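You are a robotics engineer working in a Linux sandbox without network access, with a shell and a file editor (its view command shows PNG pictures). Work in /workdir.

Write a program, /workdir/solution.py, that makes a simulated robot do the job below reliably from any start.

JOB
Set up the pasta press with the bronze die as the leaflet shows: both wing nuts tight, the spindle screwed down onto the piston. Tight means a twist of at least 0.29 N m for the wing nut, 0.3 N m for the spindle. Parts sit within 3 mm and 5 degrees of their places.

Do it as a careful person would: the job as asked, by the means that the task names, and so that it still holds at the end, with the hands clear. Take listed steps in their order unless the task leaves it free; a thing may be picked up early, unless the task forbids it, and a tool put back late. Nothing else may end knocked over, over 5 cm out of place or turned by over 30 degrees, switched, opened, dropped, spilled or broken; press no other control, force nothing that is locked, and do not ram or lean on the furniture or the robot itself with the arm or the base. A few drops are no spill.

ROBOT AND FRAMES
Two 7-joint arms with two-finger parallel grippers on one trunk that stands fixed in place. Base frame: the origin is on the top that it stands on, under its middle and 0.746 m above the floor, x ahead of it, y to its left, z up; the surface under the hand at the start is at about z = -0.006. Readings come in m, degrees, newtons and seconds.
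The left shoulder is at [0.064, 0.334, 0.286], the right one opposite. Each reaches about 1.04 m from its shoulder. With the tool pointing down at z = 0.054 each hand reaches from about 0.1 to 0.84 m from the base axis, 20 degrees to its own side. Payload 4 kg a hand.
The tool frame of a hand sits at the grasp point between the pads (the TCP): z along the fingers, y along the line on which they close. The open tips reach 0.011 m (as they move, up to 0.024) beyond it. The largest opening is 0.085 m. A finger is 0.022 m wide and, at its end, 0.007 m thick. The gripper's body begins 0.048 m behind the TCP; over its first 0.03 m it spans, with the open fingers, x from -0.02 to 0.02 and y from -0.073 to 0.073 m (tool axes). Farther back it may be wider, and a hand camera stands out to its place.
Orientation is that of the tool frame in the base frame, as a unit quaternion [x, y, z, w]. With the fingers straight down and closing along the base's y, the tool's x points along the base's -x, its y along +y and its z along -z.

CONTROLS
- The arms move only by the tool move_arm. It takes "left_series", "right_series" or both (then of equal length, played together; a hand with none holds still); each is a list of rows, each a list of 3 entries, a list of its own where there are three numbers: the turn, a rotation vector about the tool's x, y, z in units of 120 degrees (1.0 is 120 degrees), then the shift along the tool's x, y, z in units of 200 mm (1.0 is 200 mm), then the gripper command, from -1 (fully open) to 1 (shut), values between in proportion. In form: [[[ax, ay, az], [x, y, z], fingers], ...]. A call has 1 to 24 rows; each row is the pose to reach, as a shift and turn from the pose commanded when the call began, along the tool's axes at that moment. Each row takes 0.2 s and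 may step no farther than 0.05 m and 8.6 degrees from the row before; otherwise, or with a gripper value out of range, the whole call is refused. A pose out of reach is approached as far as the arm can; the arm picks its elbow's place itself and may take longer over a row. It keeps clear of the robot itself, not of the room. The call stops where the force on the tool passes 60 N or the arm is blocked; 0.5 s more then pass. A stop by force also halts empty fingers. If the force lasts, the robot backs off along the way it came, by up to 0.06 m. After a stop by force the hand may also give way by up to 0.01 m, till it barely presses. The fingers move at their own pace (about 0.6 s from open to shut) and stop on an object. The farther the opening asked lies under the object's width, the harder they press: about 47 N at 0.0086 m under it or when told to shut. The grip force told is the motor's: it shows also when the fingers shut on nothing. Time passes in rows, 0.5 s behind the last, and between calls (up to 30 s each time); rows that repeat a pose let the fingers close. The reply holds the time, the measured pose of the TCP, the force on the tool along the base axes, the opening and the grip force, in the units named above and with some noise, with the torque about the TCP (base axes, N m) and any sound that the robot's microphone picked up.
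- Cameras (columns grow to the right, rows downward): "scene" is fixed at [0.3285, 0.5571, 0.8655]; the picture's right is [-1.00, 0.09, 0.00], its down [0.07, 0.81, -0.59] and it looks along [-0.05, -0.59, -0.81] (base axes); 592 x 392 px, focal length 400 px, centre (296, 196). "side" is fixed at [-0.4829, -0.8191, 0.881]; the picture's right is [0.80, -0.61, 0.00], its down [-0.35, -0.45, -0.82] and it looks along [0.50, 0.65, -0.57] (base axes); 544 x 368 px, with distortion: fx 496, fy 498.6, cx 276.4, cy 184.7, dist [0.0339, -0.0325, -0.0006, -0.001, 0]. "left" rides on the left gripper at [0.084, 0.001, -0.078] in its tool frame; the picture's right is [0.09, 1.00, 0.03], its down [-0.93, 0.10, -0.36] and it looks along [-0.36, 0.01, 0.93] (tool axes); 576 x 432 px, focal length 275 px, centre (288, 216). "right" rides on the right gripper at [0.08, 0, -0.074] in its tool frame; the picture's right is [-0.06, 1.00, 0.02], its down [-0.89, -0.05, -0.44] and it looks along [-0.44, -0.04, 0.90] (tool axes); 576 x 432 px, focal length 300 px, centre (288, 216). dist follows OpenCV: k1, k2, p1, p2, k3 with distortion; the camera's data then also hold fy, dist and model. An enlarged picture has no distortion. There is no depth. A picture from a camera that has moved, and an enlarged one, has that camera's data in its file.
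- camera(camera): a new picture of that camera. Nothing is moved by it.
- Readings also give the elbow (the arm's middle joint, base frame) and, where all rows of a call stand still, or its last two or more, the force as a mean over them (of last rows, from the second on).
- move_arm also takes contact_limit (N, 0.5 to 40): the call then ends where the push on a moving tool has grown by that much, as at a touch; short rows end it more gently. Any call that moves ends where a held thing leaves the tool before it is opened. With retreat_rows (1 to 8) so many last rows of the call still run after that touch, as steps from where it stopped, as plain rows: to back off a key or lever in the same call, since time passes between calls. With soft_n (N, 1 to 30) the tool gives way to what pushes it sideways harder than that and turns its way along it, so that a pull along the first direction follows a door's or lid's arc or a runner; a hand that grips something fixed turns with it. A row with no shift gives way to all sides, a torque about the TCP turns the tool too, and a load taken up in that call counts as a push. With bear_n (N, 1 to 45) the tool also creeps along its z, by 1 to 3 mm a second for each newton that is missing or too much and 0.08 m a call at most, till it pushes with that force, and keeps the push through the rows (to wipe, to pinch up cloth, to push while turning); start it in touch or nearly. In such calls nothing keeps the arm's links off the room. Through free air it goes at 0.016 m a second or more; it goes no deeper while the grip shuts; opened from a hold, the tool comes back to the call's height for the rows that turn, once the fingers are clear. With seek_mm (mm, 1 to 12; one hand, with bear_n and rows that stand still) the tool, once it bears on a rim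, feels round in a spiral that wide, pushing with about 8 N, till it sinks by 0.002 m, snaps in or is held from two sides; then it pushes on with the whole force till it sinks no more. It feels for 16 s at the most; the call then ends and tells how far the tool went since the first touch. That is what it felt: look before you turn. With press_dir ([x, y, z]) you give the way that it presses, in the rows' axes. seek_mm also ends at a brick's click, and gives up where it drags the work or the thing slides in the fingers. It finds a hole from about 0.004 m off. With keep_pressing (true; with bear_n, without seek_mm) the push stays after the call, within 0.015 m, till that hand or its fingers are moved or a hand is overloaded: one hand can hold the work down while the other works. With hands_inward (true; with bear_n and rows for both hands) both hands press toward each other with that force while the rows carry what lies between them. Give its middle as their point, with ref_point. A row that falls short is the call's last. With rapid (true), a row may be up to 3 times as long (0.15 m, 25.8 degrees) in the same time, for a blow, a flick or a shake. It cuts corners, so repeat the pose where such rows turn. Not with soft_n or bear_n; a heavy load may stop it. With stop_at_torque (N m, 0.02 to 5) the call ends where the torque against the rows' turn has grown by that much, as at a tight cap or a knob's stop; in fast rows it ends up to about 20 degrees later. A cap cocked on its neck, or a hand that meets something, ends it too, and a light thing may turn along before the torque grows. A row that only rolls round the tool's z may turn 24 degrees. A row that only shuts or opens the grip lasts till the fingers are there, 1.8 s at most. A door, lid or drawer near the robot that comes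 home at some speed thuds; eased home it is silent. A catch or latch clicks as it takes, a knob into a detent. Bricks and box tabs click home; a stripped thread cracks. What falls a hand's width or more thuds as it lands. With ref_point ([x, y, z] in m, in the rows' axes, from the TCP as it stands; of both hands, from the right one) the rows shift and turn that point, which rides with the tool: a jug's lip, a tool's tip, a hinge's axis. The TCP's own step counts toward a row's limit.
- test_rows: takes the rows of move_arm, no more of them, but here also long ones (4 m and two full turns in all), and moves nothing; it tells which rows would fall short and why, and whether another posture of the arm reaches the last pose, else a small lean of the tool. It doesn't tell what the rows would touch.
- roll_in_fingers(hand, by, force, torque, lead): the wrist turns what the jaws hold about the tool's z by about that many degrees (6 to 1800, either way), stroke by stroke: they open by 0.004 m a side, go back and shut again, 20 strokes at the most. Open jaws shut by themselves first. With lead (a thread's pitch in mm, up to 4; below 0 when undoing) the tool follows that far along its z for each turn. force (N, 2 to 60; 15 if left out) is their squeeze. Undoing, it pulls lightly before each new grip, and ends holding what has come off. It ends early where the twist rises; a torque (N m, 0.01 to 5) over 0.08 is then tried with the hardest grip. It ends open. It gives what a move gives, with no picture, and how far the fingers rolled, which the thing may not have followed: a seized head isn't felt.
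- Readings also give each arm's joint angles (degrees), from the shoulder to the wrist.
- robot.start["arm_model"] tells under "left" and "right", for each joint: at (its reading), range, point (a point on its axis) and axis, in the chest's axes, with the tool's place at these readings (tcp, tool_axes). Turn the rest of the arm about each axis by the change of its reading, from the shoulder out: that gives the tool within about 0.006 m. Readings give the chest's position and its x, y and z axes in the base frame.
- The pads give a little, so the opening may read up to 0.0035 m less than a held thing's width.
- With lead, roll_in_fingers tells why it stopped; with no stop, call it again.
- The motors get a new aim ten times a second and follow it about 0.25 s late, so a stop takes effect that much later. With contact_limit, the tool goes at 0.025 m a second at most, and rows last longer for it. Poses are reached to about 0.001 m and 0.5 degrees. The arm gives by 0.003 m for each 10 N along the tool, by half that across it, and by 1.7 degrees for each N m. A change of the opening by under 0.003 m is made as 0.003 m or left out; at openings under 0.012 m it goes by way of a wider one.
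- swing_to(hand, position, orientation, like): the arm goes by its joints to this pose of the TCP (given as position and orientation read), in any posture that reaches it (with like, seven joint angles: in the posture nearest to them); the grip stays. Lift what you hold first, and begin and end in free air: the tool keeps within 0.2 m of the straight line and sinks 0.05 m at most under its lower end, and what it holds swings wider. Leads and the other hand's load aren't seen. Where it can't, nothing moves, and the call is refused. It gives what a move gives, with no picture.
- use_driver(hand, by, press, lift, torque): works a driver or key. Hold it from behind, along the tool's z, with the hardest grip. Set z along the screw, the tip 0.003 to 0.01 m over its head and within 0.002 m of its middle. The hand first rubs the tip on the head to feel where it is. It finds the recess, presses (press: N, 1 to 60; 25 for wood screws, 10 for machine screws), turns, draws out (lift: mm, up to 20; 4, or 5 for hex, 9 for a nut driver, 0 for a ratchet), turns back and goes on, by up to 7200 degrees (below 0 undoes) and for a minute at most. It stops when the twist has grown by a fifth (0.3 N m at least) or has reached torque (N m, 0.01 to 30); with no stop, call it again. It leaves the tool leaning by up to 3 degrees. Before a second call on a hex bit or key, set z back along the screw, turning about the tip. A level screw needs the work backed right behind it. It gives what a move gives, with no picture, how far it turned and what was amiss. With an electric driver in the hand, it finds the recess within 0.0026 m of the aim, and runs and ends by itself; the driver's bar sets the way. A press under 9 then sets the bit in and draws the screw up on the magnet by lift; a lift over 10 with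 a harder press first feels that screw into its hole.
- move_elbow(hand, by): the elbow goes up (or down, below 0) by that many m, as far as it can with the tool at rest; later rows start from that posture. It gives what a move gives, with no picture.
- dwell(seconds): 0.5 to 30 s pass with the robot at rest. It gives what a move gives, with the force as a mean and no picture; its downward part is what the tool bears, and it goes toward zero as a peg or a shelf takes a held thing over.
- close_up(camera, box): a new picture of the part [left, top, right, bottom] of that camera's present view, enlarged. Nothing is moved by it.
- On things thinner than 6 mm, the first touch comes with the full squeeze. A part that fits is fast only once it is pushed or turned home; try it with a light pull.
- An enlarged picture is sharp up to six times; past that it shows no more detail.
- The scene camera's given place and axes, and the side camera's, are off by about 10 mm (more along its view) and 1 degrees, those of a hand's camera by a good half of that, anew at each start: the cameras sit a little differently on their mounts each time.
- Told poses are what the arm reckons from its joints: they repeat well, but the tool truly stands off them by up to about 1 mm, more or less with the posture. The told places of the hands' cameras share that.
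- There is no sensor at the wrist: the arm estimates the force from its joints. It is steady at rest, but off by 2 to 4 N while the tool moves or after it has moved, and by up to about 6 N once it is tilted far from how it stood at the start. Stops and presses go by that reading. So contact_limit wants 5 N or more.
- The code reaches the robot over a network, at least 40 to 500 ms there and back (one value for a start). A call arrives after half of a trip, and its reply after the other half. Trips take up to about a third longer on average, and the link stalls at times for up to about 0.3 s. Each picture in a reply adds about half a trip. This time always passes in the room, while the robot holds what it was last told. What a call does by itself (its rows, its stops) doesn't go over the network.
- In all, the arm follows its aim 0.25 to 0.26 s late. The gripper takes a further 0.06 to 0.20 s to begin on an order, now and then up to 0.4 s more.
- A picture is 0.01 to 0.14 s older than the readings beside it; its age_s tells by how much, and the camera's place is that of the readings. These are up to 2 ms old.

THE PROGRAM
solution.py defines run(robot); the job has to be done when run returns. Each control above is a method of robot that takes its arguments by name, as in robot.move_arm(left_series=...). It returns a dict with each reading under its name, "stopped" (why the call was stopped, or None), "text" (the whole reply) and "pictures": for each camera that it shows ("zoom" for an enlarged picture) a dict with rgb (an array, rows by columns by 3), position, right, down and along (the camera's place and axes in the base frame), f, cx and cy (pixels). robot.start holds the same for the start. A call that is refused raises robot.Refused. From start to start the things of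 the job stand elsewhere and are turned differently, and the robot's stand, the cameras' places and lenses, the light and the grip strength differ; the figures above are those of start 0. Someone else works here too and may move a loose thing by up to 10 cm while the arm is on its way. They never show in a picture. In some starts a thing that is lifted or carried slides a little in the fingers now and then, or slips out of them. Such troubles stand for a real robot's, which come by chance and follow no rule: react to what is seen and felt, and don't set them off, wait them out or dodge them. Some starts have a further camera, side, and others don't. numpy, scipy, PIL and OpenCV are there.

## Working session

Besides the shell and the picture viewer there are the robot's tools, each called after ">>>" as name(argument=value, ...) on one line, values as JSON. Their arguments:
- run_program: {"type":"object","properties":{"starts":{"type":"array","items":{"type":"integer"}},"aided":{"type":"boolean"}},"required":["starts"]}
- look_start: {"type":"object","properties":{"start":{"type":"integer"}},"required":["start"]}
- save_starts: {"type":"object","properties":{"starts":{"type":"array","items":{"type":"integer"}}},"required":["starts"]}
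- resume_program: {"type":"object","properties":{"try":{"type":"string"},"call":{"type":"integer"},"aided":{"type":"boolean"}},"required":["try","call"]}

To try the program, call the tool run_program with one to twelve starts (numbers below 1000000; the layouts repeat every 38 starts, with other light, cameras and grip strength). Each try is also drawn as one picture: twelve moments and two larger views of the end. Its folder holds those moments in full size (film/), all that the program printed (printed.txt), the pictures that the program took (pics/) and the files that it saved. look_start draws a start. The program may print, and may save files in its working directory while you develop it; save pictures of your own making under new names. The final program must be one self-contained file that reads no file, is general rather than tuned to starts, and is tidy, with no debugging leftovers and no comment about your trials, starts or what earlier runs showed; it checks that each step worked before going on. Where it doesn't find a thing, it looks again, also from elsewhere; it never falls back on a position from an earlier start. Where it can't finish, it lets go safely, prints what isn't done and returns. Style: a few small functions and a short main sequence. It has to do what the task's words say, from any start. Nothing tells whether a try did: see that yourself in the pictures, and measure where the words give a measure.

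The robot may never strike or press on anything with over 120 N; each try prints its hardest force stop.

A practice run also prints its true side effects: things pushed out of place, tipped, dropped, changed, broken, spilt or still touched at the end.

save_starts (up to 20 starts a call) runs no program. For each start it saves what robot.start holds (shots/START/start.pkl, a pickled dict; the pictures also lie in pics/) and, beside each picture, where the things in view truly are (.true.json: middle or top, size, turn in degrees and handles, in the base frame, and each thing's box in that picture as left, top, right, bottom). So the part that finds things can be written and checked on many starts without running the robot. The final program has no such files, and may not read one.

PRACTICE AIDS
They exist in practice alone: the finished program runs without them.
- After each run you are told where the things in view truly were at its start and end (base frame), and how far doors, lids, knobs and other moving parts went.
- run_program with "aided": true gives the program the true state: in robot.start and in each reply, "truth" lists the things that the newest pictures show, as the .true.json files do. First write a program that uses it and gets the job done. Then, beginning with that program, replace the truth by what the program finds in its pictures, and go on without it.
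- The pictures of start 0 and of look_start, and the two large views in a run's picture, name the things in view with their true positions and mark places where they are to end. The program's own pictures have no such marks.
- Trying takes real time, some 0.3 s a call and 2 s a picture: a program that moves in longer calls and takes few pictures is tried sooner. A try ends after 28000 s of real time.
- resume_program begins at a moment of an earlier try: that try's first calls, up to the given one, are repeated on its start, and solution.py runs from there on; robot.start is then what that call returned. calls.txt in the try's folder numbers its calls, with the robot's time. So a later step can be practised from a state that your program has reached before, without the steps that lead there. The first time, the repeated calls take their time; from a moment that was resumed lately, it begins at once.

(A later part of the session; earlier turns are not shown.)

>>> run_program(starts=[33,34,35,36,29])

```text
start 33: the program ran to its end; ended at 1698 s after 894 calls; force stops 0; side effects: none; picture: runs/074_start33/film.png
truly, at the start (base frame, m): bronze die middle [0.548, -0.238, 0.0], turned 22.0 degrees; loaded barrel middle [0.321, 0.098, 0.031], turned -93.0 degrees; piston middle [0.219, 0.178, 0.011], turned -12.0 degrees; yoke middle [0.414, -0.211, 0.008], turned -48.0 degrees; wing nut middle [0.819, -0.09, 0.038], turned -70.0 degrees; wing nut middle [0.855, -0.149, 0.038], turned -36.0 degrees; spindle middle [0.451, 0.076, 0.004], turned 178.0 degrees; steel ribbon die middle [0.324, 0.026, 0.0], turned -4.0 degrees; leaflet middle [0.575, 0.278, 0.132], turned -4.0 degrees
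truly, at the end (base frame, m): bronze die middle [0.509, -0.047, 0.051], turned 52.0 degrees; loaded barrel middle [0.509, -0.047, 0.087], turned -123.0 degrees; piston middle [0.509, -0.047, 0.119], turned -57.0 degrees; yoke middle [0.509, -0.047, 0.14], turned -4.0 degrees; wing nut middle [0.453, -0.043, 0.149], turned -98.0 degrees; wing nut middle [0.565, -0.051, 0.149], turned 153.0 degrees; spindle middle [0.509, -0.047, 0.183], turned -141.0 degrees; leaflet middle [0.575, 0.278, 0.132], turned -4.0 degrees; steel ribbon die middle [0.324, 0.026, 0.0], turned -4.0 degrees

start 34: the program ran to its end; ended at 1948 s after 1182 calls; force stops 0; side effects: none; picture: runs/074_start34/film.png
truly, at the start (base frame, m): bronze die middle [0.177, 0.147, 0.005], turned -97.0 degrees; loaded barrel middle [0.443, 0.082, 0.035], turned -94.0 degrees; piston middle [0.22, -0.071, 0.016], turned 108.0 degrees; yoke middle [0.756, -0.169, 0.013], turned -86.0 degrees; wing nut middle [0.757, 0.021, 0.043], turned -60.0 degrees; wing nut middle [0.834, 0.006, 0.043], turned -131.0 degrees; spindle middle [0.593, 0.031, 0.012], turned -21.0 degrees; leaflet middle [0.626, 0.227, 0.14], turned -10.0 degrees; steel ribbon die middle [0.286, 0.039, 0.005], turned -7.0 degrees
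truly, at the end (base frame, m): bronze die middle [0.53, -0.045, 0.055], turned -149.0 degrees; loaded barrel middle [0.53, -0.045, 0.089], turned -125.0 degrees; piston middle [0.53, -0.044, 0.12], turned 79.0 degrees; yoke middle [0.53, -0.045, 0.141], turned 174.0 degrees; wing nut middle [0.475, -0.04, 0.149], turned 127.0 degrees; wing nut middle [0.583, -0.05, 0.149], turned 22.0 degrees; spindle middle [0.53, -0.045, 0.182], turned -178.0 degrees; leaflet middle [0.626, 0.227, 0.14], turned -10.0 degrees; steel ribbon die middle [0.286, 0.039, 0.005], turned -7.0 degrees

start 35: the program ran to its end; ended at 1716 s after 992 calls; force stops 0; side effects: none; picture: runs/074_start35/film.png
truly, at the start (base frame, m): bronze die middle [0.148, -0.242, -0.003], turned 155.0 degrees; loaded barrel middle [0.341, 0.006, 0.025], turned 79.0 degrees; piston middle [0.162, 0.173, 0.007], turned -93.0 degrees; yoke middle [0.347, -0.146, 0.004], turned -141.0 degrees; wing nut middle [0.227, -0.377, 0.032], turned 57.0 degrees; wing nut middle [0.202, -0.428, 0.032], turned -173.0 degrees; spindle middle [0.123, -0.05, 0.0], turned 50.0 degrees; flour bag middle [0.548, -0.638, 0.095]; leaflet middle [0.54, -0.096, 0.129], turned -95.0 degrees; flour bag middle [0.601, -0.499, 0.095]; almond biscuit bag middle [0.563, -0.932, 0.085], turned -100.0 degrees
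truly, at the end (base frame, m): bronze die middle [0.23, -0.058, 0.044], turned 35.0 degrees; loaded barrel middle [0.23, -0.058, 0.077], turned 65.0 degrees; piston middle [0.23, -0.058, 0.107], turned -111.0 degrees; yoke middle [0.23, -0.059, 0.127], turned -94.0 degrees; wing nut middle [0.233, -0.007, 0.135], turned 169.0 degrees; wing nut middle [0.226, -0.111, 0.134], turned 161.0 degrees; spindle middle [0.23, -0.059, 0.166], turned -132.0 degrees; flour bag middle [0.548, -0.638, 0.095]; flour bag middle [0.601, -0.499, 0.095]; parts block middle [0.208, -0.36, 0.01], turned -78.0 degrees

start 36: the program ran to its end; ended at 374 s after 253 calls; force stops 0; side effects: none; picture: runs/074_start36/film.png
truly, at the start (base frame, m): bronze die middle [0.174, 0.115, 0.001], turned 109.0 degrees; loaded barrel middle [0.318, 0.333, 0.032], turned 103.0 degrees; piston middle [0.458, -0.018, 0.012], turned 14.0 degrees; yoke middle [0.384, 0.12, 0.009], turned 144.0 degrees; wing nut middle [0.244, -0.23, 0.039], turned -132.0 degrees; wing nut middle [0.205, -0.283, 0.039], turned -121.0 degrees; spindle middle [0.432, -0.24, 0.005], turned 107.0 degrees; leaflet middle [0.631, 0.069, 0.137], turned -91.0 degrees; parts block middle [0.232, -0.217, 0.015], turned -95.0 degrees; steel ribbon die middle [0.4, 0.247, 0.001], turned -95.0 degrees; flour bag middle [0.63, -0.379, 0.095]
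truly, at the end (base frame, m): bronze die middle [0.174, 0.115, 0.001], turned 109.0 degrees; loaded barrel middle [0.318, 0.333, 0.032], turned 103.0 degrees; piston middle [0.458, -0.018, 0.012], turned 14.0 degrees; yoke middle [0.384, 0.12, 0.009], turned 144.0 degrees; wing nut middle [0.244, -0.23, 0.039], turned -132.0 degrees; wing nut middle [0.39, -0.141, 0.005], turned -60.0 degrees; spindle middle [0.432, -0.24, 0.005], turned 107.0 degrees; flour bag middle [0.63, -0.379, 0.095]; parts block middle [0.232, -0.217, 0.015], turned -95.0 degrees; flour bag middle [0.68, -0.55, 0.095]

start 29: the program ran to its end; ended at 438 s after 263 calls; force stops 0; side effects: none; picture: runs/074_start29/film.png
truly, at the start (base frame, m): bronze die middle [0.409, 0.231, 0.005], turned -86.0 degrees; loaded barrel middle [0.108, 0.05, 0.036], turned 4.0 degrees; piston middle [0.375, 0.388, 0.016], turned -169.0 degrees; yoke middle [0.376, 0.025, 0.013], turned -64.0 degrees; wing nut middle [0.349, -0.193, 0.044], turned -75.0 degrees; wing nut middle [0.336, -0.258, 0.044], turned -35.0 degrees; spindle middle [0.203, -0.213, 0.008], turned 5.0 degrees; parts block middle [0.37, -0.18, 0.019], turned -102.0 degrees; leaflet middle [0.575, 0.096, 0.12], turned -94.0 degrees; steel ribbon die middle [0.339, 0.198, 0.005], turned -77.0 degrees; flour bag middle [0.557, -0.393, 0.098], turned -94.0 degrees
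truly, at the end (base frame, m): bronze die middle [0.409, 0.231, 0.005], turned -86.0 degrees; loaded barrel middle [0.108, 0.05, 0.036], turned 4.0 degrees; piston middle [0.375, 0.388, 0.016], turned -169.0 degrees; yoke middle [0.376, 0.025, 0.013], turned -64.0 degrees; wing nut middle [0.349, -0.193, 0.044], turned -75.0 degrees; wing nut middle [0.11, -0.15, 0.009], turned 0.0 degrees; spindle middle [0.203, -0.213, 0.008], turned 5.0 degrees; flour bag middle [0.557, -0.393, 0.098], turned -94.0 degrees; flour bag middle [0.542, -0.559, 0.098], turned -137.0 degrees; parts block middle [0.37, -0.18, 0.019], turned -102.0 degrees
```

```bash
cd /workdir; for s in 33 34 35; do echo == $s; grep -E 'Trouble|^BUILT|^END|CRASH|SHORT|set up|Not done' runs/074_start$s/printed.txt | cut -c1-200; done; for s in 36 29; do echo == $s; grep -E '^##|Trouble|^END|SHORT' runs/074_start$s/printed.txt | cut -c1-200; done
```

```text
== 33
   SHORT c318 right want [453.0 -43.9 223.6 yaw -99.5 tilt 179.7] is [453.0 -44.8 226.1 yaw -99.5 tilt 179.7] q[  61.   31.   40.   86.  -21.   71. -117.] model[  36.   28.    0.   85.    0.   67. -13
   SHORT c348 right want [452.9 -44.3 201.3 yaw -98.9 tilt 179.7] is [453.0 -44.1 198.0 yaw -98.8 tilt 179.7] q[  65.   35.   47.   89.  -27.   68. -111.] model[  36.   29.    0.   88.    0.   62. -13
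   SHORT c354 right want [453.1 -44.4 199.4 yaw -98.8 tilt 179.9] is [453.1 -43.2 197.3 yaw -98.8 tilt 179.9] q[  19.   32.  -27.   87.   16.   64. -148.] model[  36.   30.    0.   88.    0.   62. -13
   SHORT c360 right want [453.1 -44.1 198.8 yaw -98.6 tilt 179.9] is [452.6 -43.7 196.4 yaw -98.6 tilt 179.9] q[  12.   36.  -40.   87.   24.   66. -155.] model[  36.   30.    0.   88.    0.   62. -13
   SHORT c368 right want [453.0 -44.2 198.6 yaw -99.0 tilt 180.0] is [453.7 -44.0 195.3 yaw -99.0 tilt 180.0] q[  14.   35.  -36.   87.   22.   65. -153.] model[  36.   30.    0.   88.   -0.   62. -13
   SHORT c374 right want [453.1 -44.2 197.3 yaw -96.5 tilt 179.9] is [453.2 -43.7 194.0 yaw -96.5 tilt 179.8] q[  16.   34.  -32.   87.   19.   64. -149.] model[  36.   30.    0.   88.    0.   62. -13
   SHORT c394 right want [453.2 -43.5 197.5 yaw -99.1 tilt 179.8] is [453.4 -43.7 195.0 yaw -99.1 tilt 179.8] q[  22.   32.  -23.   88.   13.   63. -146.] model[  36.   30.    0.   88.   -0.   62. -13
   SHORT c399 right want [453.2 -43.6 166.7 yaw -98.8 tilt 180.0] is [453.0 -43.5 163.9 yaw -99.1 tilt 180.0] q[  18.   35.  -29.   90.   19.   60. -151.] model[  36.   32.    0.   91.   -0.   57. -13
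   SHORT c406 right want [453.4 -43.4 196.8 yaw -18.4 tilt 179.9] is [453.1 -43.4 194.3 yaw -18.4 tilt 179.9] q[  2.  45. -63.  87.  41.  74. -88.] model[ 36.  30.   0.  88.   0.  62. -55.] F[-1.2 -0.
   SHORT c427 right want [453.4 -43.1 196.4 yaw 82.0 tilt 179.8] is [453.6 -43.3 193.8 yaw 81.9 tilt 179.8] q[ -1.  50. -72.  87.  48.  78.   7.] model[36. 30.  0. 88. -0. 62. 46.] F[-1.1  0.3 -0.1] |
   SHORT c520 right want [565.1 -51.5 200.4 yaw -106.1 tilt 179.8] is [564.9 -51.9 197.1 yaw -106.3 tilt 180.0] q[  26.   42.   -6.   66.    4.   72. -138.] model[  29.   41.    0.   67.   -0.   72. -
   SHORT c527 right want [565.5 -51.1 199.8 yaw -105.7 tilt 179.9] is [565.5 -51.5 196.1 yaw -105.7 tilt 179.9] q[  15.   45.  -29.   66.   21.   75. -148.] model[  29.   41.    0.   66.    0.   72. -
   SHORT c533 right want [565.5 -51.1 198.7 yaw -105.7 tilt 179.7] is [565.4 -50.6 195.6 yaw -105.7 tilt 179.7] q[  14.   45.  -30.   65.   22.   75. -148.] model[  29.   42.    0.   66.   -0.   73. -
   SHORT c539 right want [565.4 -51.4 198.1 yaw -105.8 tilt 179.9] is [565.3 -51.5 194.3 yaw -105.8 tilt 179.9] q[  16.   44.  -27.   66.   19.   74. -147.] model[  29.   41.    0.   67.   -0.   72. -
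   SHORT c545 right want [565.2 -51.1 197.2 yaw -25.4 tilt 179.8] is [564.7 -51.1 194.1 yaw -25.4 tilt 179.8] q[  6.  51. -52.  66.  38.  80. -79.] model[ 29.  41.   0.  67.   0.  72. -54.] F[ 1.6 -0.
   SHORT c565 right want [565.3 -52.0 197.9 yaw -106.4 tilt 179.7] is [564.8 -51.9 194.1 yaw -106.4 tilt 179.7] q[  20.   43.  -18.   66.   13.   73. -144.] model[  29.   41.    0.   67.    0.   72. -
   SHORT c571 right want [565.1 -50.9 196.1 yaw -105.8 tilt 179.9] is [565.1 -51.5 192.0 yaw -105.8 tilt 179.8] q[  21.   43.  -16.   67.   12.   72. -142.] model[  29.   41.    0.   67.   -0.   71. -
   SHORT c578 right want [565.1 -51.3 197.3 yaw 19.7 tilt 179.7] is [564.4 -51.3 195.1 yaw 19.7 tilt 179.7] q[  6.  51. -52.  65.  38.  80. -33.] model[29. 41.  0. 66.  0. 72. -9.] F[ 2.1 -0.8 -1.4] |
   SHORT c600 right want [565.5 -50.9 195.6 yaw -106.0 tilt 179.8] is [565.3 -51.1 193.0 yaw -106.0 tilt 179.8] q[  21.   43.  -16.   66.   11.   73. -142.] model[  29.   42.    0.   67.    0.   72. -
   SHORT c609 right want [565.1 -51.3 165.6 yaw -106.0 tilt 180.0] is [565.2 -51.1 162.7 yaw -106.0 tilt 179.8] q[  21.   44.  -16.   69.   12.   68. -143.] model[  29.   43.    0.   70.    0.   67. -
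   SHORT c654 right want [453.3 -43.7 195.6 yaw -98.3 tilt 179.9] is [452.9 -44.1 192.5 yaw -99.3 tilt 179.9] q[  32.   30.   -6.   88.    3.   62. -138.] model[  36.   30.    0.   88.    0.   62. -13
   SHORT c769 right want [509.1 -46.6 292.6 yaw -102.9 tilt 179.6] is [508.1 -46.5 296.1 yaw -102.9 tilt 179.6] q[  29.   32.   -6.   65.    3.   83. -137.] model[  32.   32.    0.   66.    0.   83. -
   SHORT c804 right want [508.8 -47.2 243.6 yaw -102.3 tilt 179.9] is [508.6 -47.1 240.3 yaw -102.3 tilt 179.9] q[  21.   35.  -20.   73.   11.   74. -143.] model[  32.   33.    0.   73.    0.   74. -
   SHORT c810 right want [508.8 -47.2 242.2 yaw -102.7 tilt 180.0] is [509.0 -47.1 239.6 yaw -102.7 tilt 179.5] q[  21.   35.  -21.   73.   12.   75. -144.] model[  32.   33.    0.   73.    1.   74. -
   SHORT c817 right want [509.2 -47.6 269.3 yaw -102.5 tilt 179.8] is [509.2 -47.6 266.8 yaw -102.5 tilt 179.8] q[  22.   34.  -19.   70.   10.   79. -142.] model[  32.   32.    0.   70.   -0.   78. -
   SHORT c822 right want [508.8 -47.2 237.7 yaw -102.8 tilt 180.0] is [509.0 -47.3 235.6 yaw -102.8 tilt 179.7] q[  19.   36.  -24.   73.   14.   74. -145.] model[  32.   33.    0.   74.   -0.   73. -
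   SHORT c828 right want [508.8 -47.2 237.0 yaw 49.0 tilt 180.0] is [509.3 -47.4 234.6 yaw 49.0 tilt 179.7] q[  2.  47. -63.  73.  41.  84. -12.] model[32. 33.  0. 74. -0. 73. 17.] F[-0.4  0.   0.8] |
   SHORT c849 right want [509.0 -47.5 265.5 yaw -103.1 tilt 179.8] is [508.8 -47.9 263.3 yaw -103.1 tilt 179.8] q[  22.   34.  -18.   70.   10.   78. -143.] model[  32.   32.    0.   71.    0.   77. -
   SHORT c854 right want [509.0 -47.1 234.7 yaw -50.2 tilt 180.0] is [509.0 -47.1 231.9 yaw -50.2 tilt 179.7] q[  12.   39.  -38.   73.   24.   76. -100.] model[ 32.  34.   0.  74.   0.  73. -82.] F[-
The press is set up.
BUILT bronze die [-0.4 -0.2 51.2] 0.2
BUILT barrel [ 0.6 -0.  56.2] 0.1
BUILT piston [ -0.2  -0.6 108.5] 0.2
BUILT yoke [  0.5   0.  132.9] 0.4
BUILT wing nut [ 55.8  -0.  144.6] 0.0
BUILT wing nut [-56.2   0.1 144.6] 0.0
BUILT spindle [  0.1   0.  145.1] 0.0
END (0.087, 'left', 5) c894 t1698 r2209 cpu241 mem325
== 34
Trouble: the bronze die is no longer where it was
   SHORT c261 right want [529.8 -45.0 196.9 yaw -5.6 tilt 179.4] is [494.8 -240.4 183.4 yaw 11.6 tilt 179.7] q[12. 26.  0. 98.  0. 57.  0.] model[12. 26.  0. 98.  0. 57. -1.] F[-0.4 -2.3  0.4] | ''
Trouble: the right arm stopped: stopped in row 6 (right hand): the held thing left the tool; the commanded pose is now the measured one
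   SHORT c353 right want [475.0 -39.8 223.8 yaw -100.4 tilt 179.3] is [475.8 -40.3 227.0 yaw -100.4 tilt 179.3] q[  50.   32.   25.   81.  -13.   71. -124.] model[  35.   31.    0.   80.    1.   70. -
   SHORT c384 right want [474.9 -40.4 202.5 yaw -100.1 tilt 179.8] is [475.3 -40.2 200.0 yaw -100.1 tilt 179.8] q[  50.   33.   25.   84.  -14.   66. -123.] model[  35.   32.    0.   84.    0.   65. -
   SHORT c390 right want [475.1 -39.7 201.1 yaw -99.9 tilt 179.8] is [475.2 -39.3 198.3 yaw -99.9 tilt 179.7] q[  23.   34.  -21.   83.   13.   66. -145.] model[  35.   32.    0.   83.    0.   65. -13
   SHORT c397 right want [475.5 -39.7 200.5 yaw -99.8 tilt 179.8] is [476.4 -39.7 197.3 yaw -99.8 tilt 179.8] q[  18.   35.  -28.   82.   17.   66. -148.] model[  35.   32.    0.   83.   -0.   65. -13
   SHORT c403 right want [475.1 -39.5 198.9 yaw -99.8 tilt 179.9] is [474.8 -39.3 196.8 yaw -99.8 tilt 179.7] q[  13.   37.  -37.   83.   23.   67. -154.] model[  35.   32.    0.   84.   -0.   64. -13
   SHORT c410 right want [474.9 -39.5 198.6 yaw -100.4 tilt 179.8] is [475.4 -38.7 195.8 yaw -100.4 tilt 179.8] q[  17.   36.  -31.   83.   20.   66. -151.] model[  35.   32.    0.   84.    0.   64. -
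   SHORT c416 right want [475.5 -39.7 197.7 yaw -98.0 tilt 179.8] is [475.8 -39.3 194.4 yaw -98.0 tilt 179.8] q[  13.   38.  -37.   83.   23.   68. -151.] model[  35.   32.    0.   84.   -0.   64. -13
   SHORT c436 right want [475.0 -39.9 198.1 yaw -100.2 tilt 179.8] is [475.1 -39.5 195.8 yaw -100.2 tilt 179.7] q[  20.   35.  -26.   83.   16.   65. -148.] model[  35.   32.    0.   84.    0.   64. -
   SHORT c442 right want [474.9 -39.3 197.2 yaw -100.4 tilt 179.8] is [474.8 -39.2 194.5 yaw -100.4 tilt 179.7] q[  12.   38.  -39.   83.   25.   68. -155.] model[  35.   32.    0.   84.   -0.   63. -
   SHORT c448 right want [475.2 -39.4 196.5 yaw -96.8 tilt 179.7] is [475.0 -39.6 194.0 yaw -96.8 tilt 179.5] q[  14.   37.  -35.   84.   22.   66. -149.] model[  35.   32.    0.   84.   -0.   63. -13
   SHORT c469 right want [475.4 -39.5 196.8 yaw -37.4 tilt 179.9] is [475.1 -39.7 193.4 yaw -37.4 tilt 179.9] q[ 11.  39. -42.  83.  27.  68. -94.] model[ 35.  32.   0.  84.   0.  64. -72.] F[ 1.1 -0.
Trouble: the wing nut is not seated
   SHORT c592 right want [469.8 -281.5 52.8 yaw -90.9 tilt 137.0] is [475.7 -227.8 65.9 yaw -31.3 tilt 158.1] q[-29.  45. -41. 111.  12.  31. -46.] model[ -2.  37.   0. 112. -38.  37.   0.] F[ 1.7 -2.
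Trouble: the right arm stopped: stopped in row 11 (right hand): the held thing left the tool; the commanded pose is now the measured one
Trouble: the wing nut is not seated
   SHORT c730 right want [583.0 -49.5 201.0 yaw -106.6 tilt 179.8] is [583.4 -50.0 197.2 yaw -106.7 tilt 179.8] q[  38.   44.   22.   63.  -16.   76. -125.] model[  28.   43.    0.   62.   -0.   74. -
   SHORT c737 right want [582.7 -50.4 199.9 yaw -106.8 tilt 179.9] is [582.6 -50.9 197.0 yaw -106.8 tilt 179.7] q[  26.   44.   -4.   62.    3.   74. -137.] model[  28.   43.    0.   62.    0.   74. -
   SHORT c743 right want [582.8 -50.1 199.4 yaw -106.9 tilt 179.9] is [582.5 -49.3 196.2 yaw -106.9 tilt 179.9] q[  17.   46.  -25.   61.   18.   76. -146.] model[  28.   44.    0.   62.    0.   75. -
   SHORT c749 right want [582.9 -50.5 198.4 yaw -106.7 tilt 180.0] is [583.5 -50.5 196.2 yaw -106.7 tilt 180.0] q[  15.   47.  -29.   61.   21.   77. -148.] model[  28.   44.    0.   62.   -0.   74. -
   SHORT c755 right want [582.7 -50.7 198.3 yaw -106.7 tilt 179.9] is [583.1 -50.5 195.1 yaw -106.7 tilt 179.9] q[  17.   46.  -25.   62.   18.   76. -146.] model[  28.   44.    0.   62.   -0.   74. -
   SHORT c761 right want [583.7 -49.6 167.9 yaw 59.6 tilt 180.0] is [584.2 -49.8 165.4 yaw 59.7 tilt 179.9] q[  3.  62. -69.  63.  56.  86.   0.] model[28. 45.  0. 65. -0. 70. 32.] F[-0.8 -1.8 -0.1] |
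   SHORT c782 right want [582.7 -50.5 199.3 yaw -106.8 tilt 179.9] is [583.0 -49.5 196.5 yaw -106.8 tilt 179.9] q[  16.   47.  -27.   61.   20.   76. -147.] model[  28.   44.    0.   62.    0.   74. -
   SHORT c789 right want [582.9 -50.2 197.6 yaw -106.8 tilt 180.0] is [583.1 -50.3 193.8 yaw -106.8 tilt 179.8] q[  15.   47.  -29.   62.   21.   76. -148.] model[  28.   44.    0.   62.   -0.   74. -
   SHORT c795 right want [583.0 -50.3 196.5 yaw -106.9 tilt 179.8] is [582.9 -50.0 194.2 yaw -106.9 tilt 179.8] q[  17.   46.  -25.   61.   18.   76. -146.] model[  28.   44.    0.   62.   -0.   74. -
   SHORT c801 right want [583.2 -50.1 196.7 yaw 62.5 tilt 179.9] is [583.6 -49.9 193.1 yaw 62.5 tilt 179.9] q[  3.  60. -70.  60.  54.  89.   4.] model[28. 44.  0. 62. -0. 74. 34.] F[-0.7 -1.  -1. ] |
   SHORT c822 right want [583.3 -50.2 197.0 yaw -63.2 tilt 179.9] is [583.3 -50.6 193.6 yaw -63.2 tilt 179.9] q[  12.   49.  -38.   61.   28.   78. -108.] model[ 28.  44.   0.  62.   0.  74. -91.] F[ 
   SHORT c842 right want [583.2 -50.3 196.1 yaw 52.6 tilt 179.7] is [583.2 -50.5 193.7 yaw 52.6 tilt 179.7] q[  6.  54. -54.  61.  41.  83.   1.] model[28. 44.  0. 62. -0. 74. 25.] F[-2.3 -2.   0.2] |
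   SHORT c866 right want [582.7 -50.5 196.4 yaw -107.0 tilt 179.9] is [582.6 -50.1 193.2 yaw -107.0 tilt 179.9] q[  23.   44.  -10.   62.    8.   74. -140.] model[  28.   44.    0.   63.   -0.   74. -
   SHORT c946 right want [602.6 34.2 69.7 yaw 70.4 tilt 169.0] is [601.7 34.1 69.7 yaw 70.4 tilt 169.0] q[ 27.  76. -46.  24.  43.  97.  26.] model[34. 72.  0. 26.  0. 93. 36.] F[ 0.4 -0.7  0.3] | ''
Trouble: the right arm stopped: stopped in row 5 (right hand): the held thing left the tool; the commanded pose is now the measured one
   SHORT c1067 right want [529.0 -43.9 286.4 yaw -103.6 tilt 179.4] is [528.3 -44.4 289.3 yaw -103.6 tilt 179.4] q[  33.   34.    3.   62.   -1.   84. -134.] model[  32.   34.    0.   62.    1.   83. 
   SHORT c1098 right want [529.6 -44.5 269.9 yaw -103.6 tilt 179.7] is [529.4 -44.5 267.7 yaw -103.6 tilt 179.9] q[  37.   35.   12.   65.   -7.   81. -130.] model[  31.   35.    0.   65.    0.   80. 
   SHORT c1105 right want [529.7 -44.1 267.2 yaw -103.6 tilt 179.9] is [529.7 -44.5 264.0 yaw -103.6 tilt 179.9] q[  24.   36.  -14.   65.    8.   80. -140.] model[  31.   35.    0.   66.   -0.   79. 
   SHORT c1111 right want [529.8 -44.3 265.4 yaw -103.4 tilt 179.8] is [529.1 -44.4 262.0 yaw -103.2 tilt 179.8] q[  21.   36.  -19.   65.   11.   80. -142.] model[  31.   35.    0.   66.   -0.   79. 
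   SHORT c1117 right want [529.5 -43.8 263.5 yaw -66.6 tilt 179.8] is [529.7 -43.4 260.7 yaw -66.6 tilt 179.8] q[  18.   38.  -27.   65.   16.   81. -109.] model[ 31.  35.   0.  66.  -0.  79. -98.] F[
   SHORT c1137 right want [529.6 -44.4 261.7 yaw -103.6 tilt 179.7] is [529.3 -44.4 259.7 yaw -103.6 tilt 179.7] q[  28.   35.   -6.   66.    4.   78. -137.] model[  31.   35.    0.   66.   -0.   79. 
   SHORT c1144 right want [529.5 -44.4 262.3 yaw 52.3 tilt 179.8] is [528.9 -44.2 259.2 yaw 52.5 tilt 179.7] q[  6.  45. -57.  66.  37.  86.  -3.] model[31. 35.  0. 67.  0. 78. 21.] F[-0.1 -0.7 -1. ] 
The press is set up.
BUILT bronze die [-0.3  0.5 51. ] 0.3
BUILT barrel [-0.5 -0.2 56. ] 0.0
BUILT piston [ -1.7  -0.5 107.9] 0.3
BUILT yoke [ -0.3  -0.3 132.2] 0.5
BUILT wing nut [ 56.    0.  144.7] 0.0
BUILT wing nut [-56.3   0.3 143.6] 0.0
BUILT spindle [ -0.4  -0.5 145. ] 0.0
END (0.108, 'left', 5) c1182 t1948 r2633 cpu430 mem324
== 35
   SHORT c233 right want [229.5 -59.4 179.7 yaw 56.1 tilt 179.3] is [229.4 -59.5 176.9 yaw 56.1 tilt 179.2] q[ 30.  14. -34. 120.  11.  48. -14.] model[ 58.  11.   0. 121.   0.  47.  -2.] F[-2.9 -0.1 
   SHORT c379 right want [233.2 -7.2 187.5 yaw -73.0 tilt 179.9] is [232.8 -7.7 185.2 yaw -73.0 tilt 179.9] q[  38.   19.  -31.  111.   12.   53. -148.] model[  62.   16.    0.  112.    0.   52. -135.
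   SHORT c397 right want [232.9 -6.5 185.5 yaw -72.9 tilt 179.9] is [232.1 -6.3 183.0 yaw -72.9 tilt 179.9] q[  24.   25.  -51.  111.   24.   55. -159.] model[  62.   17.    0.  112.    0.   51. -135.
   SHORT c402 right want [232.9 -7.2 154.7 yaw -72.9 tilt 180.0] is [232.8 -7.1 152.6 yaw -72.6 tilt 179.8] q[  25.   29.  -50.  113.   28.   51. -163.] model[  62.   20.    0.  115.   -0.   46. -134.
   SHORT c443 right want [232.7 -6.7 182.7 yaw -39.9 tilt 179.7] is [232.7 -7.0 180.6 yaw -39.9 tilt 179.7] q[  25.   24.  -49.  111.   23.   54. -125.] model[  62.   17.    0.  112.    0.   51. -102.
   SHORT c463 right want [233.3 -7.4 182.2 yaw -73.7 tilt 179.8] is [233.0 -7.2 179.9 yaw -73.7 tilt 179.9] q[  37.   20.  -32.  111.   13.   52. -150.] model[  62.   17.    0.  112.    0.   51. -136.
   SHORT c581 right want [226.0 -110.9 158.4 yaw -81.9 tilt 180.0] is [226.4 -110.7 156.4 yaw -82.0 tilt 179.8] q[  23.   12.  -34.  128.   10.   42. -146.] model[  53.    9.    0.  129.   -0.   42. -
   SHORT c646 right want [226.3 -110.3 184.2 yaw -82.0 tilt 179.8] is [226.0 -110.2 182.1 yaw -82.0 tilt 179.7] q[  19.    8.  -38.  126.    7.   48. -142.] model[  53.    6.    0.  127.   -0.   47. -
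   SHORT c932 right want [230.7 -58.8 247.2 yaw 1.9 tilt 179.7] is [230.2 -58.7 244.8 yaw 1.9 tilt 179.8] q[ -2.  22. -77. 111.  23.  66. -82.] model[ 58.   6.   0. 112.  -0.  62. -56.] F[-2.1  1.6 -1
The press is set up.
BUILT bronze die [-0.5  0.2 51.4] 0.1
BUILT barrel [-0.6 -0.1 56.1] 0.1
BUILT piston [  1.4  -0.8 108.4] 0.2
BUILT yoke [  0.3  -0.7 132.5] 0.1
BUILT wing nut [ 56.2   0.1 144.4] 0.0
BUILT wing nut [-55.8  -0.1 144.5] 0.0
BUILT spindle [  0.2  -0.7 145.2] 0.0
END (0.082, 'left', 820) c992 t1716 r2163 cpu234 mem330
== 36
## at [204.5 -281.6 29.8 yaw 58.6 tilt 0.0] 0
## no plan lay
## at [204.5 -281.6 29.8 yaw 58.6 tilt 0.0] 0
## no plan lay
## at [204.5 -281.6 29.8 yaw 58.6 tilt 0.0] 0
## up [-0.0 -0.0 33.6 yaw -90.0 tilt 180.0] hand [204.5 -281.6 63.3 yaw -31.4 tilt 180.0] goal [390.0 -140.0 -6.5 yaw 30.0 tilt 0.0]
## opening 0.042 0.04129946300738906
## at [388.8 -140.3 -5.0 yaw 30.1 tilt 0.1] 0
## no plan lay
## at [388.8 -140.3 -5.0 yaw 30.1 tilt 0.1] 0
## no plan lay
## at [388.8 -140.3 -5.0 yaw 30.1 tilt 0.1] 0
## no plan lay
## at [388.8 -140.3 -5.0 yaw 30.1 tilt 0.1] 0
## no plan lay
## at [388.8 -140.3 -5.0 yaw 30.1 tilt 0.1] 0
## up [-0.0 -0.0 33.6 yaw -90.0 tilt 180.0] hand [388.7 -140.2 28.6 yaw -59.9 tilt 179.9] goal [160.0 0.0 -6.5 yaw 150.0 tilt 0.0]
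## opening 0.042 0.04129946300738906
## at [160.3 0.0 -4.8 yaw 150.1 tilt 0.1] 0
## no plan lay
## at [160.3 0.0 -4.8 yaw 150.1 tilt 0.1] 0
## no plan lay
## at [160.3 0.0 -4.8 yaw 150.1 tilt 0.1] 0
## up [-0.0 -0.0 33.6 yaw -90.0 tilt 180.0] hand [160.3 -0.0 28.8 yaw 60.1 tilt 179.9] goal [390.0 -140.0 -6.5 yaw 120.0 tilt 0.0]
## opening 0.042 0.04129946300738906
## at [390.2 -140.4 -5.1 yaw 120.0 tilt 0.4]
   SHORT c251 right want [378.8 -415.4 380.0 yaw -15.0 tilt 180.0] is [378.3 -417.1 378.6 yaw -15.1 tilt 179.7] q[-18.   2.  -2.  91.  -0.  86.   1.] model[-16.   2.   0.  91.  -0.  87.   1.] F[-0.5  
END (0.346, 'left', 179) c253 t374 r451 cpu95 mem338
== 29
## at [335.6 -257.7 33.4 yaw 145.7 tilt 0.0] 0
## no plan lay
## at [335.6 -257.7 33.4 yaw 145.7 tilt 0.0] 0
## no plan lay
## at [335.6 -257.7 33.4 yaw 145.7 tilt 0.0] 0
## up [0.0 0.0 33.7 yaw 90.0 tilt 180.0] hand [335.6 -257.7 67.1 yaw -124.3 tilt 180.0] goal [110.0 -150.0 -2.7 yaw 180.0 tilt 0.0]
   SHORT c156 left want [335.6 -257.7 147.1 yaw -124.3 tilt 180.0] is [334.3 -258.1 148.8 yaw -124.5 tilt 179.5] q[ 53.  58. -35.  49.  30.  80.  46.] model[65. 54.  0. 50.  0. 76. 59.] F[ 0.5 -0.4  0
## opening 0.0432 0.042010052219508306
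## at [110.0 -150.9 -1.3 yaw 179.8 tilt 0.5] 0
## no plan lay
## at [110.0 -150.9 -1.3 yaw 179.8 tilt 0.5] 0
## no plan lay
## at [110.0 -150.9 -1.3 yaw 179.8 tilt 0.5] 0
## no plan lay
## at [110.0 -150.9 -1.3 yaw 179.8 tilt 0.5] 0
## no plan lay
## at [110.0 -150.9 -1.3 yaw 179.8 tilt 0.5] 0
## up [0.0 0.0 33.7 yaw 90.0 tilt 180.0] hand [109.8 -150.6 32.4 yaw -90.2 tilt 179.5] goal [410.0 140.0 -2.7 yaw -120.0 tilt 0.0]
## opening 0.0429 0.042010052219508306
## at [410.4 140.0 -1.7 yaw -120.3 tilt 0.5] 0
## no plan lay
## at [410.4 140.0 -1.7 yaw -120.3 tilt 0.5] 0
## no plan lay
## at [410.4 140.0 -1.7 yaw -120.3 tilt 0.5] 0
## up [0.0 0.0 33.7 yaw 90.0 tilt 180.0] hand [410.1 140.0 32.0 yaw -30.3 tilt 179.5] goal [110.0 -150.0 -2.7 yaw 180.0 tilt 0.0]
   SHORT c238 left want [409.4 139.9 112.0 yaw -30.3 tilt 179.5] is [407.6 139.4 112.8 yaw -30.3 tilt 179.4] q[ 14.  29. -21. 112.  15.  41. -13.] model[ 29.  27.   0. 113.   0.  40.   1.] F[ 2.2 -0.5
## opening 0.0429 0.042010052219508306
## at [110.3 -150.9 -1.9 yaw 179.9 tilt 0.3]
END (0.35, 'left', 35) c263 t438 r491 cpu91 mem338
```

View /workdir/runs/074_start34/film.png

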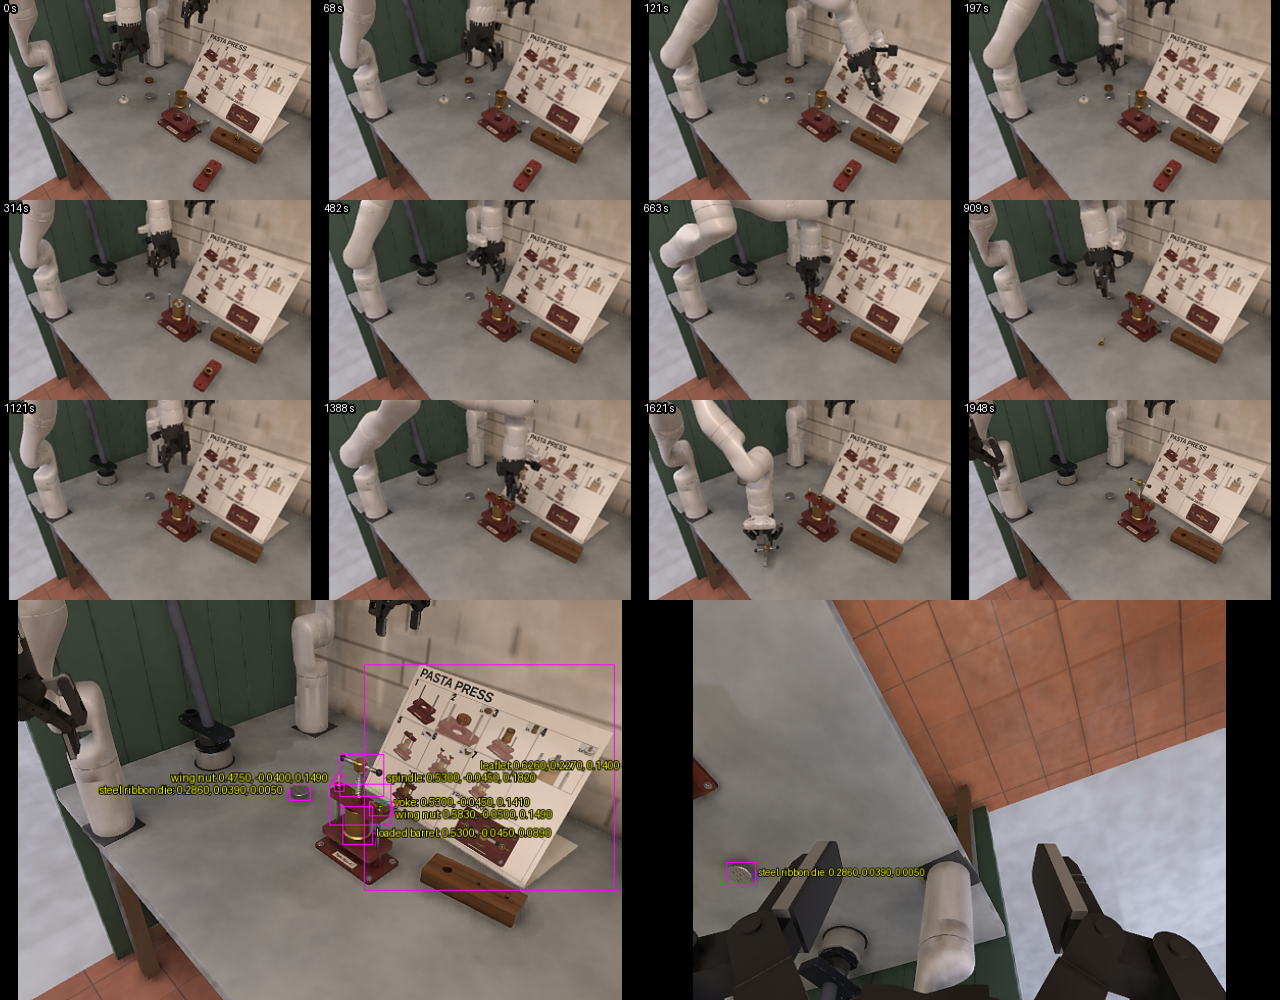

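```bash
cd /workdir && grep -n -B22 -A14 'not seated' runs/074_start34/printed.txt | grep -v -e 'find ' | cut -c1-215
```

```text
919-   fit#667 wing nut p[111] q=0.91 [583.9 -49.7 152.0 yaw -110.0 tilt 0.7] moved [ 1.1 -0.4  0.1] s=0.966
920-   fit#668 wing nut p[111] q=0.91 [584.0 -49.9 152.1 yaw -110.6 tilt 0.7] moved [-1.5  0.4  0.1] s=0.966
921-   fit#669 wing nut p[111] q=0.91 [584.0 -49.8 152.0 yaw -110.6 tilt 0.5] moved [-0.2  0.   0.2] s=0.966
922-   fit#670 wing nut p[111] q=0.91 [583.9 -49.9 151.9 yaw -110.8 tilt 0.1] moved [ 1.1 -0.5  0.1] s=0.966
923-   fit#671 wing nut p[111] q=0.91 [584.0 -49.8 152.1 yaw -110.3 tilt 1.0] moved [-1.4  0.6  0.2] s=0.966
924-   fit#672 stand p[112] q=0.00 [529.7 -44.6 -1.3 yaw 174.6 tilt 0.0] moved [0. 0. 0.] s=0.966
925-   c525 t775 r {'contact_limit': 8} [583.8 -49.8 181.0 yaw 159.7 tilt 179.7] F[0.0, -1.4, -1.3] T[0.29, 0.14, 0.15] w40.5 g67.0 stopped in row 10 (right hand): the force on the tool changed by as much as was ask
926-   c526 t779 r {'stop_at_torque': 0.4, 'bear_n': 9} [582.3 -50.6 180.7 yaw 26.5 tilt 179.6] F[-3.1, -2.5, 8.0] T[0.11, 0.53, 0.08] w40.5 g67.5  
927-   c527 t783 r {'stop_at_torque': 0.4, 'bear_n': 9} [582.8 -49.3 180.7 yaw -106.9 tilt 179.3] F[-3.8, -2.9, 8.1] T[0.46, 0.07, 0.09] w40.5 g66.7  
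928-   c528 t785 r {'contact_limit': 8} [584.4 -50.4 183.0 yaw -107.0 tilt 179.2] F[0.4, -2.2, -1.4] T[0.45, 0.28, 0.04] w40.5 g67.1  
929-< seat True
930-> let_go c528 t785 r1000 
931-< let_go wing nut[584.9 -50.3 149.4 yaw -17.2 tilt 0.8]
932-   fit#673 wing nut p[113, 114] q=0.14 [584.7 -54.2 145.9 yaw -15.4 tilt 2.1] moved [-0.2 -3.9 -3.5] s=0.966
933-   fit#674 wing nut p[113, 114] q=0.13 [585.9 -54.4 141.4 yaw -16.0 tilt 5.8] moved [ 1.9 -4.1 -8.1] s=0.966
934-   fit#675 wing nut p[113, 114] q=0.13 [582.9 -46.3 149.7 yaw -10.1 tilt 6.7] moved [-3.   4.1  0.2] s=0.966
935-   fit#676 wing nut p[113, 114] q=0.10 [583.3 -48.9 152.0 yaw -4.1 tilt 3.2] moved [-1.6  1.5  2.5] s=0.966
936-   fit#677 wing nut p[113, 114] q=0.14 [585.8 -54.1 141.9 yaw -13.5 tilt 6.3] moved [ 1.8 -3.8 -7.6] s=0.966
937-   fit#678 wing nut p[113, 114] q=0.13 [582.8 -46.3 149.8 yaw -9.6 tilt 6.6] moved [-3.1  4.   0.3] s=0.966
938-   fit#679 wing nut p[113, 114] q=0.15 [588.5 -54.4 141.4 yaw -28.3 tilt 0.6] moved [ 3.6 -4.1 -8. ] s=0.966
939-   fit#680 wing nut p[113, 114] q=0.10 [585.0 -45.6 144.2 yaw -27.1 tilt 6.2] moved [ 1.   4.7 -5.3] s=0.966
940-   fit#681 wing nut p[113, 114] q=0.15 [589.9 -54.6 142.9 yaw -27.2 tilt 5.2] moved [ 4.  -4.3 -6.6] s=0.966
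941:Trouble: the wing nut is not seated
942-> recover c541 t800 r1015 
--
1608-   fit#1283 wing nut p[157] q=0.91 [583.3 -49.9 151.0 yaw -110.1 tilt 0.6] moved [ 1.  -0.9 -0.2] s=0.966
1609-   fit#1284 wing nut p[157] q=0.91 [583.4 -50.1 151.1 yaw -110.7 tilt 0.5] moved [-1.5 -0.  -0.2] s=0.966
1610-   fit#1285 wing nut p[157] q=0.91 [583.4 -50.0 151.1 yaw -110.7 tilt 0.2] moved [-0.3 -0.5 -0.1] s=0.966
1611-   fit#1286 wing nut p[157] q=0.90 [583.3 -50.0 151.0 yaw -110.9 tilt 0.6] moved [ 0.9 -1.  -0.1] s=0.966
1612-   fit#1287 wing nut p[157] q=0.90 [583.4 -49.9 151.1 yaw -110.5 tilt 0.6] moved [-1.5  0.1 -0.2] s=0.966
1613-   fit#1288 stand p[158] q=0.00 [529.7 -44.6 -1.3 yaw 174.6 tilt 0.0] moved [0. 0. 0.] s=0.966
1614-   c631 t959 r {'contact_limit': 8} [583.8 -50.2 180.8 yaw 159.1 tilt 179.3] F[-0.7, -1.5, 0.4] T[0.23, 0.02, 0.15] w40.5 g71.3 stopped in row 8 (right hand): the force on the tool changed by as much as was ask
1615-   c632 t963 r {'stop_at_torque': 0.4, 'bear_n': 9} [582.9 -50.4 180.7 yaw 26.1 tilt 179.5] F[-5.2, -5.8, 10.5] T[0.34, 0.43, 0.11] w40.5 g72.1  
1616-   c633 t967 r {'stop_at_torque': 0.4, 'bear_n': 9} [583.3 -49.3 180.5 yaw -107.0 tilt 179.5] F[-4.7, -2.6, 7.6] T[0.42, 0.04, 0.1] w40.5 g71.7  
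1617-   c634 t969 r {'contact_limit': 8} [584.7 -49.2 182.7 yaw -107.0 tilt 179.5] F[-0.4, -2.1, -1.6] T[0.41, 0.14, -0.01] w40.5 g71.2  
1618-< seat True
1619-> let_go c634 t969 r1271 
1620-< let_go wing nut[585.0 -48.8 149.1 yaw -16.7 tilt 0.4]
1621-   fit#1289 wing nut p[159, 160] q=0.12 [588.9 -53.6 144.7 yaw -14.0 tilt 2.4] moved [ 3.9 -4.7 -4.4] s=0.966
1622-   fit#1290 wing nut p[159, 160] q=0.13 [585.9 -54.4 141.5 yaw -15.5 tilt 5.8] moved [ 1.9 -5.5 -7.7] s=0.966
1623-   fit#1291 wing nut p[159, 160] q=0.13 [582.9 -46.3 149.9 yaw -9.5 tilt 6.6] moved [-3.   2.6  0.7] s=0.966
1624-   fit#1292 wing nut p[159, 160] q=0.14 [586.2 -45.4 145.8 yaw -4.9 tilt 4.2] moved [ 1.3  3.5 -3.3] s=0.966
1625-   fit#1293 wing nut p[159, 160] q=0.13 [585.8 -54.2 141.9 yaw -13.5 tilt 6.3] moved [ 1.8 -5.3 -7.2] s=0.966
1626-   fit#1294 wing nut p[159, 160] q=0.14 [586.7 -45.3 145.0 yaw -4.2 tilt 5.7] moved [ 0.8  3.6 -4.2] s=0.966
1627-   fit#1295 wing nut p[159, 160] q=0.15 [588.8 -54.2 141.7 yaw -27.7 tilt 0.3] moved [ 3.9 -5.4 -7.5] s=0.966
1628-   fit#1296 wing nut p[159, 160] q=0.09 [586.4 -48.5 145.1 yaw -24.9 tilt 4.2] moved [ 2.4  0.3 -4.1] s=0.966
1629-   fit#1297 wing nut p[159, 160] q=0.15 [590.0 -54.5 142.8 yaw -27.5 tilt 4.9] moved [ 4.1 -5.7 -6.4] s=0.966
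1630:Trouble: the wing nut is not seated
1631-> recover c647 t985 r1287 
```

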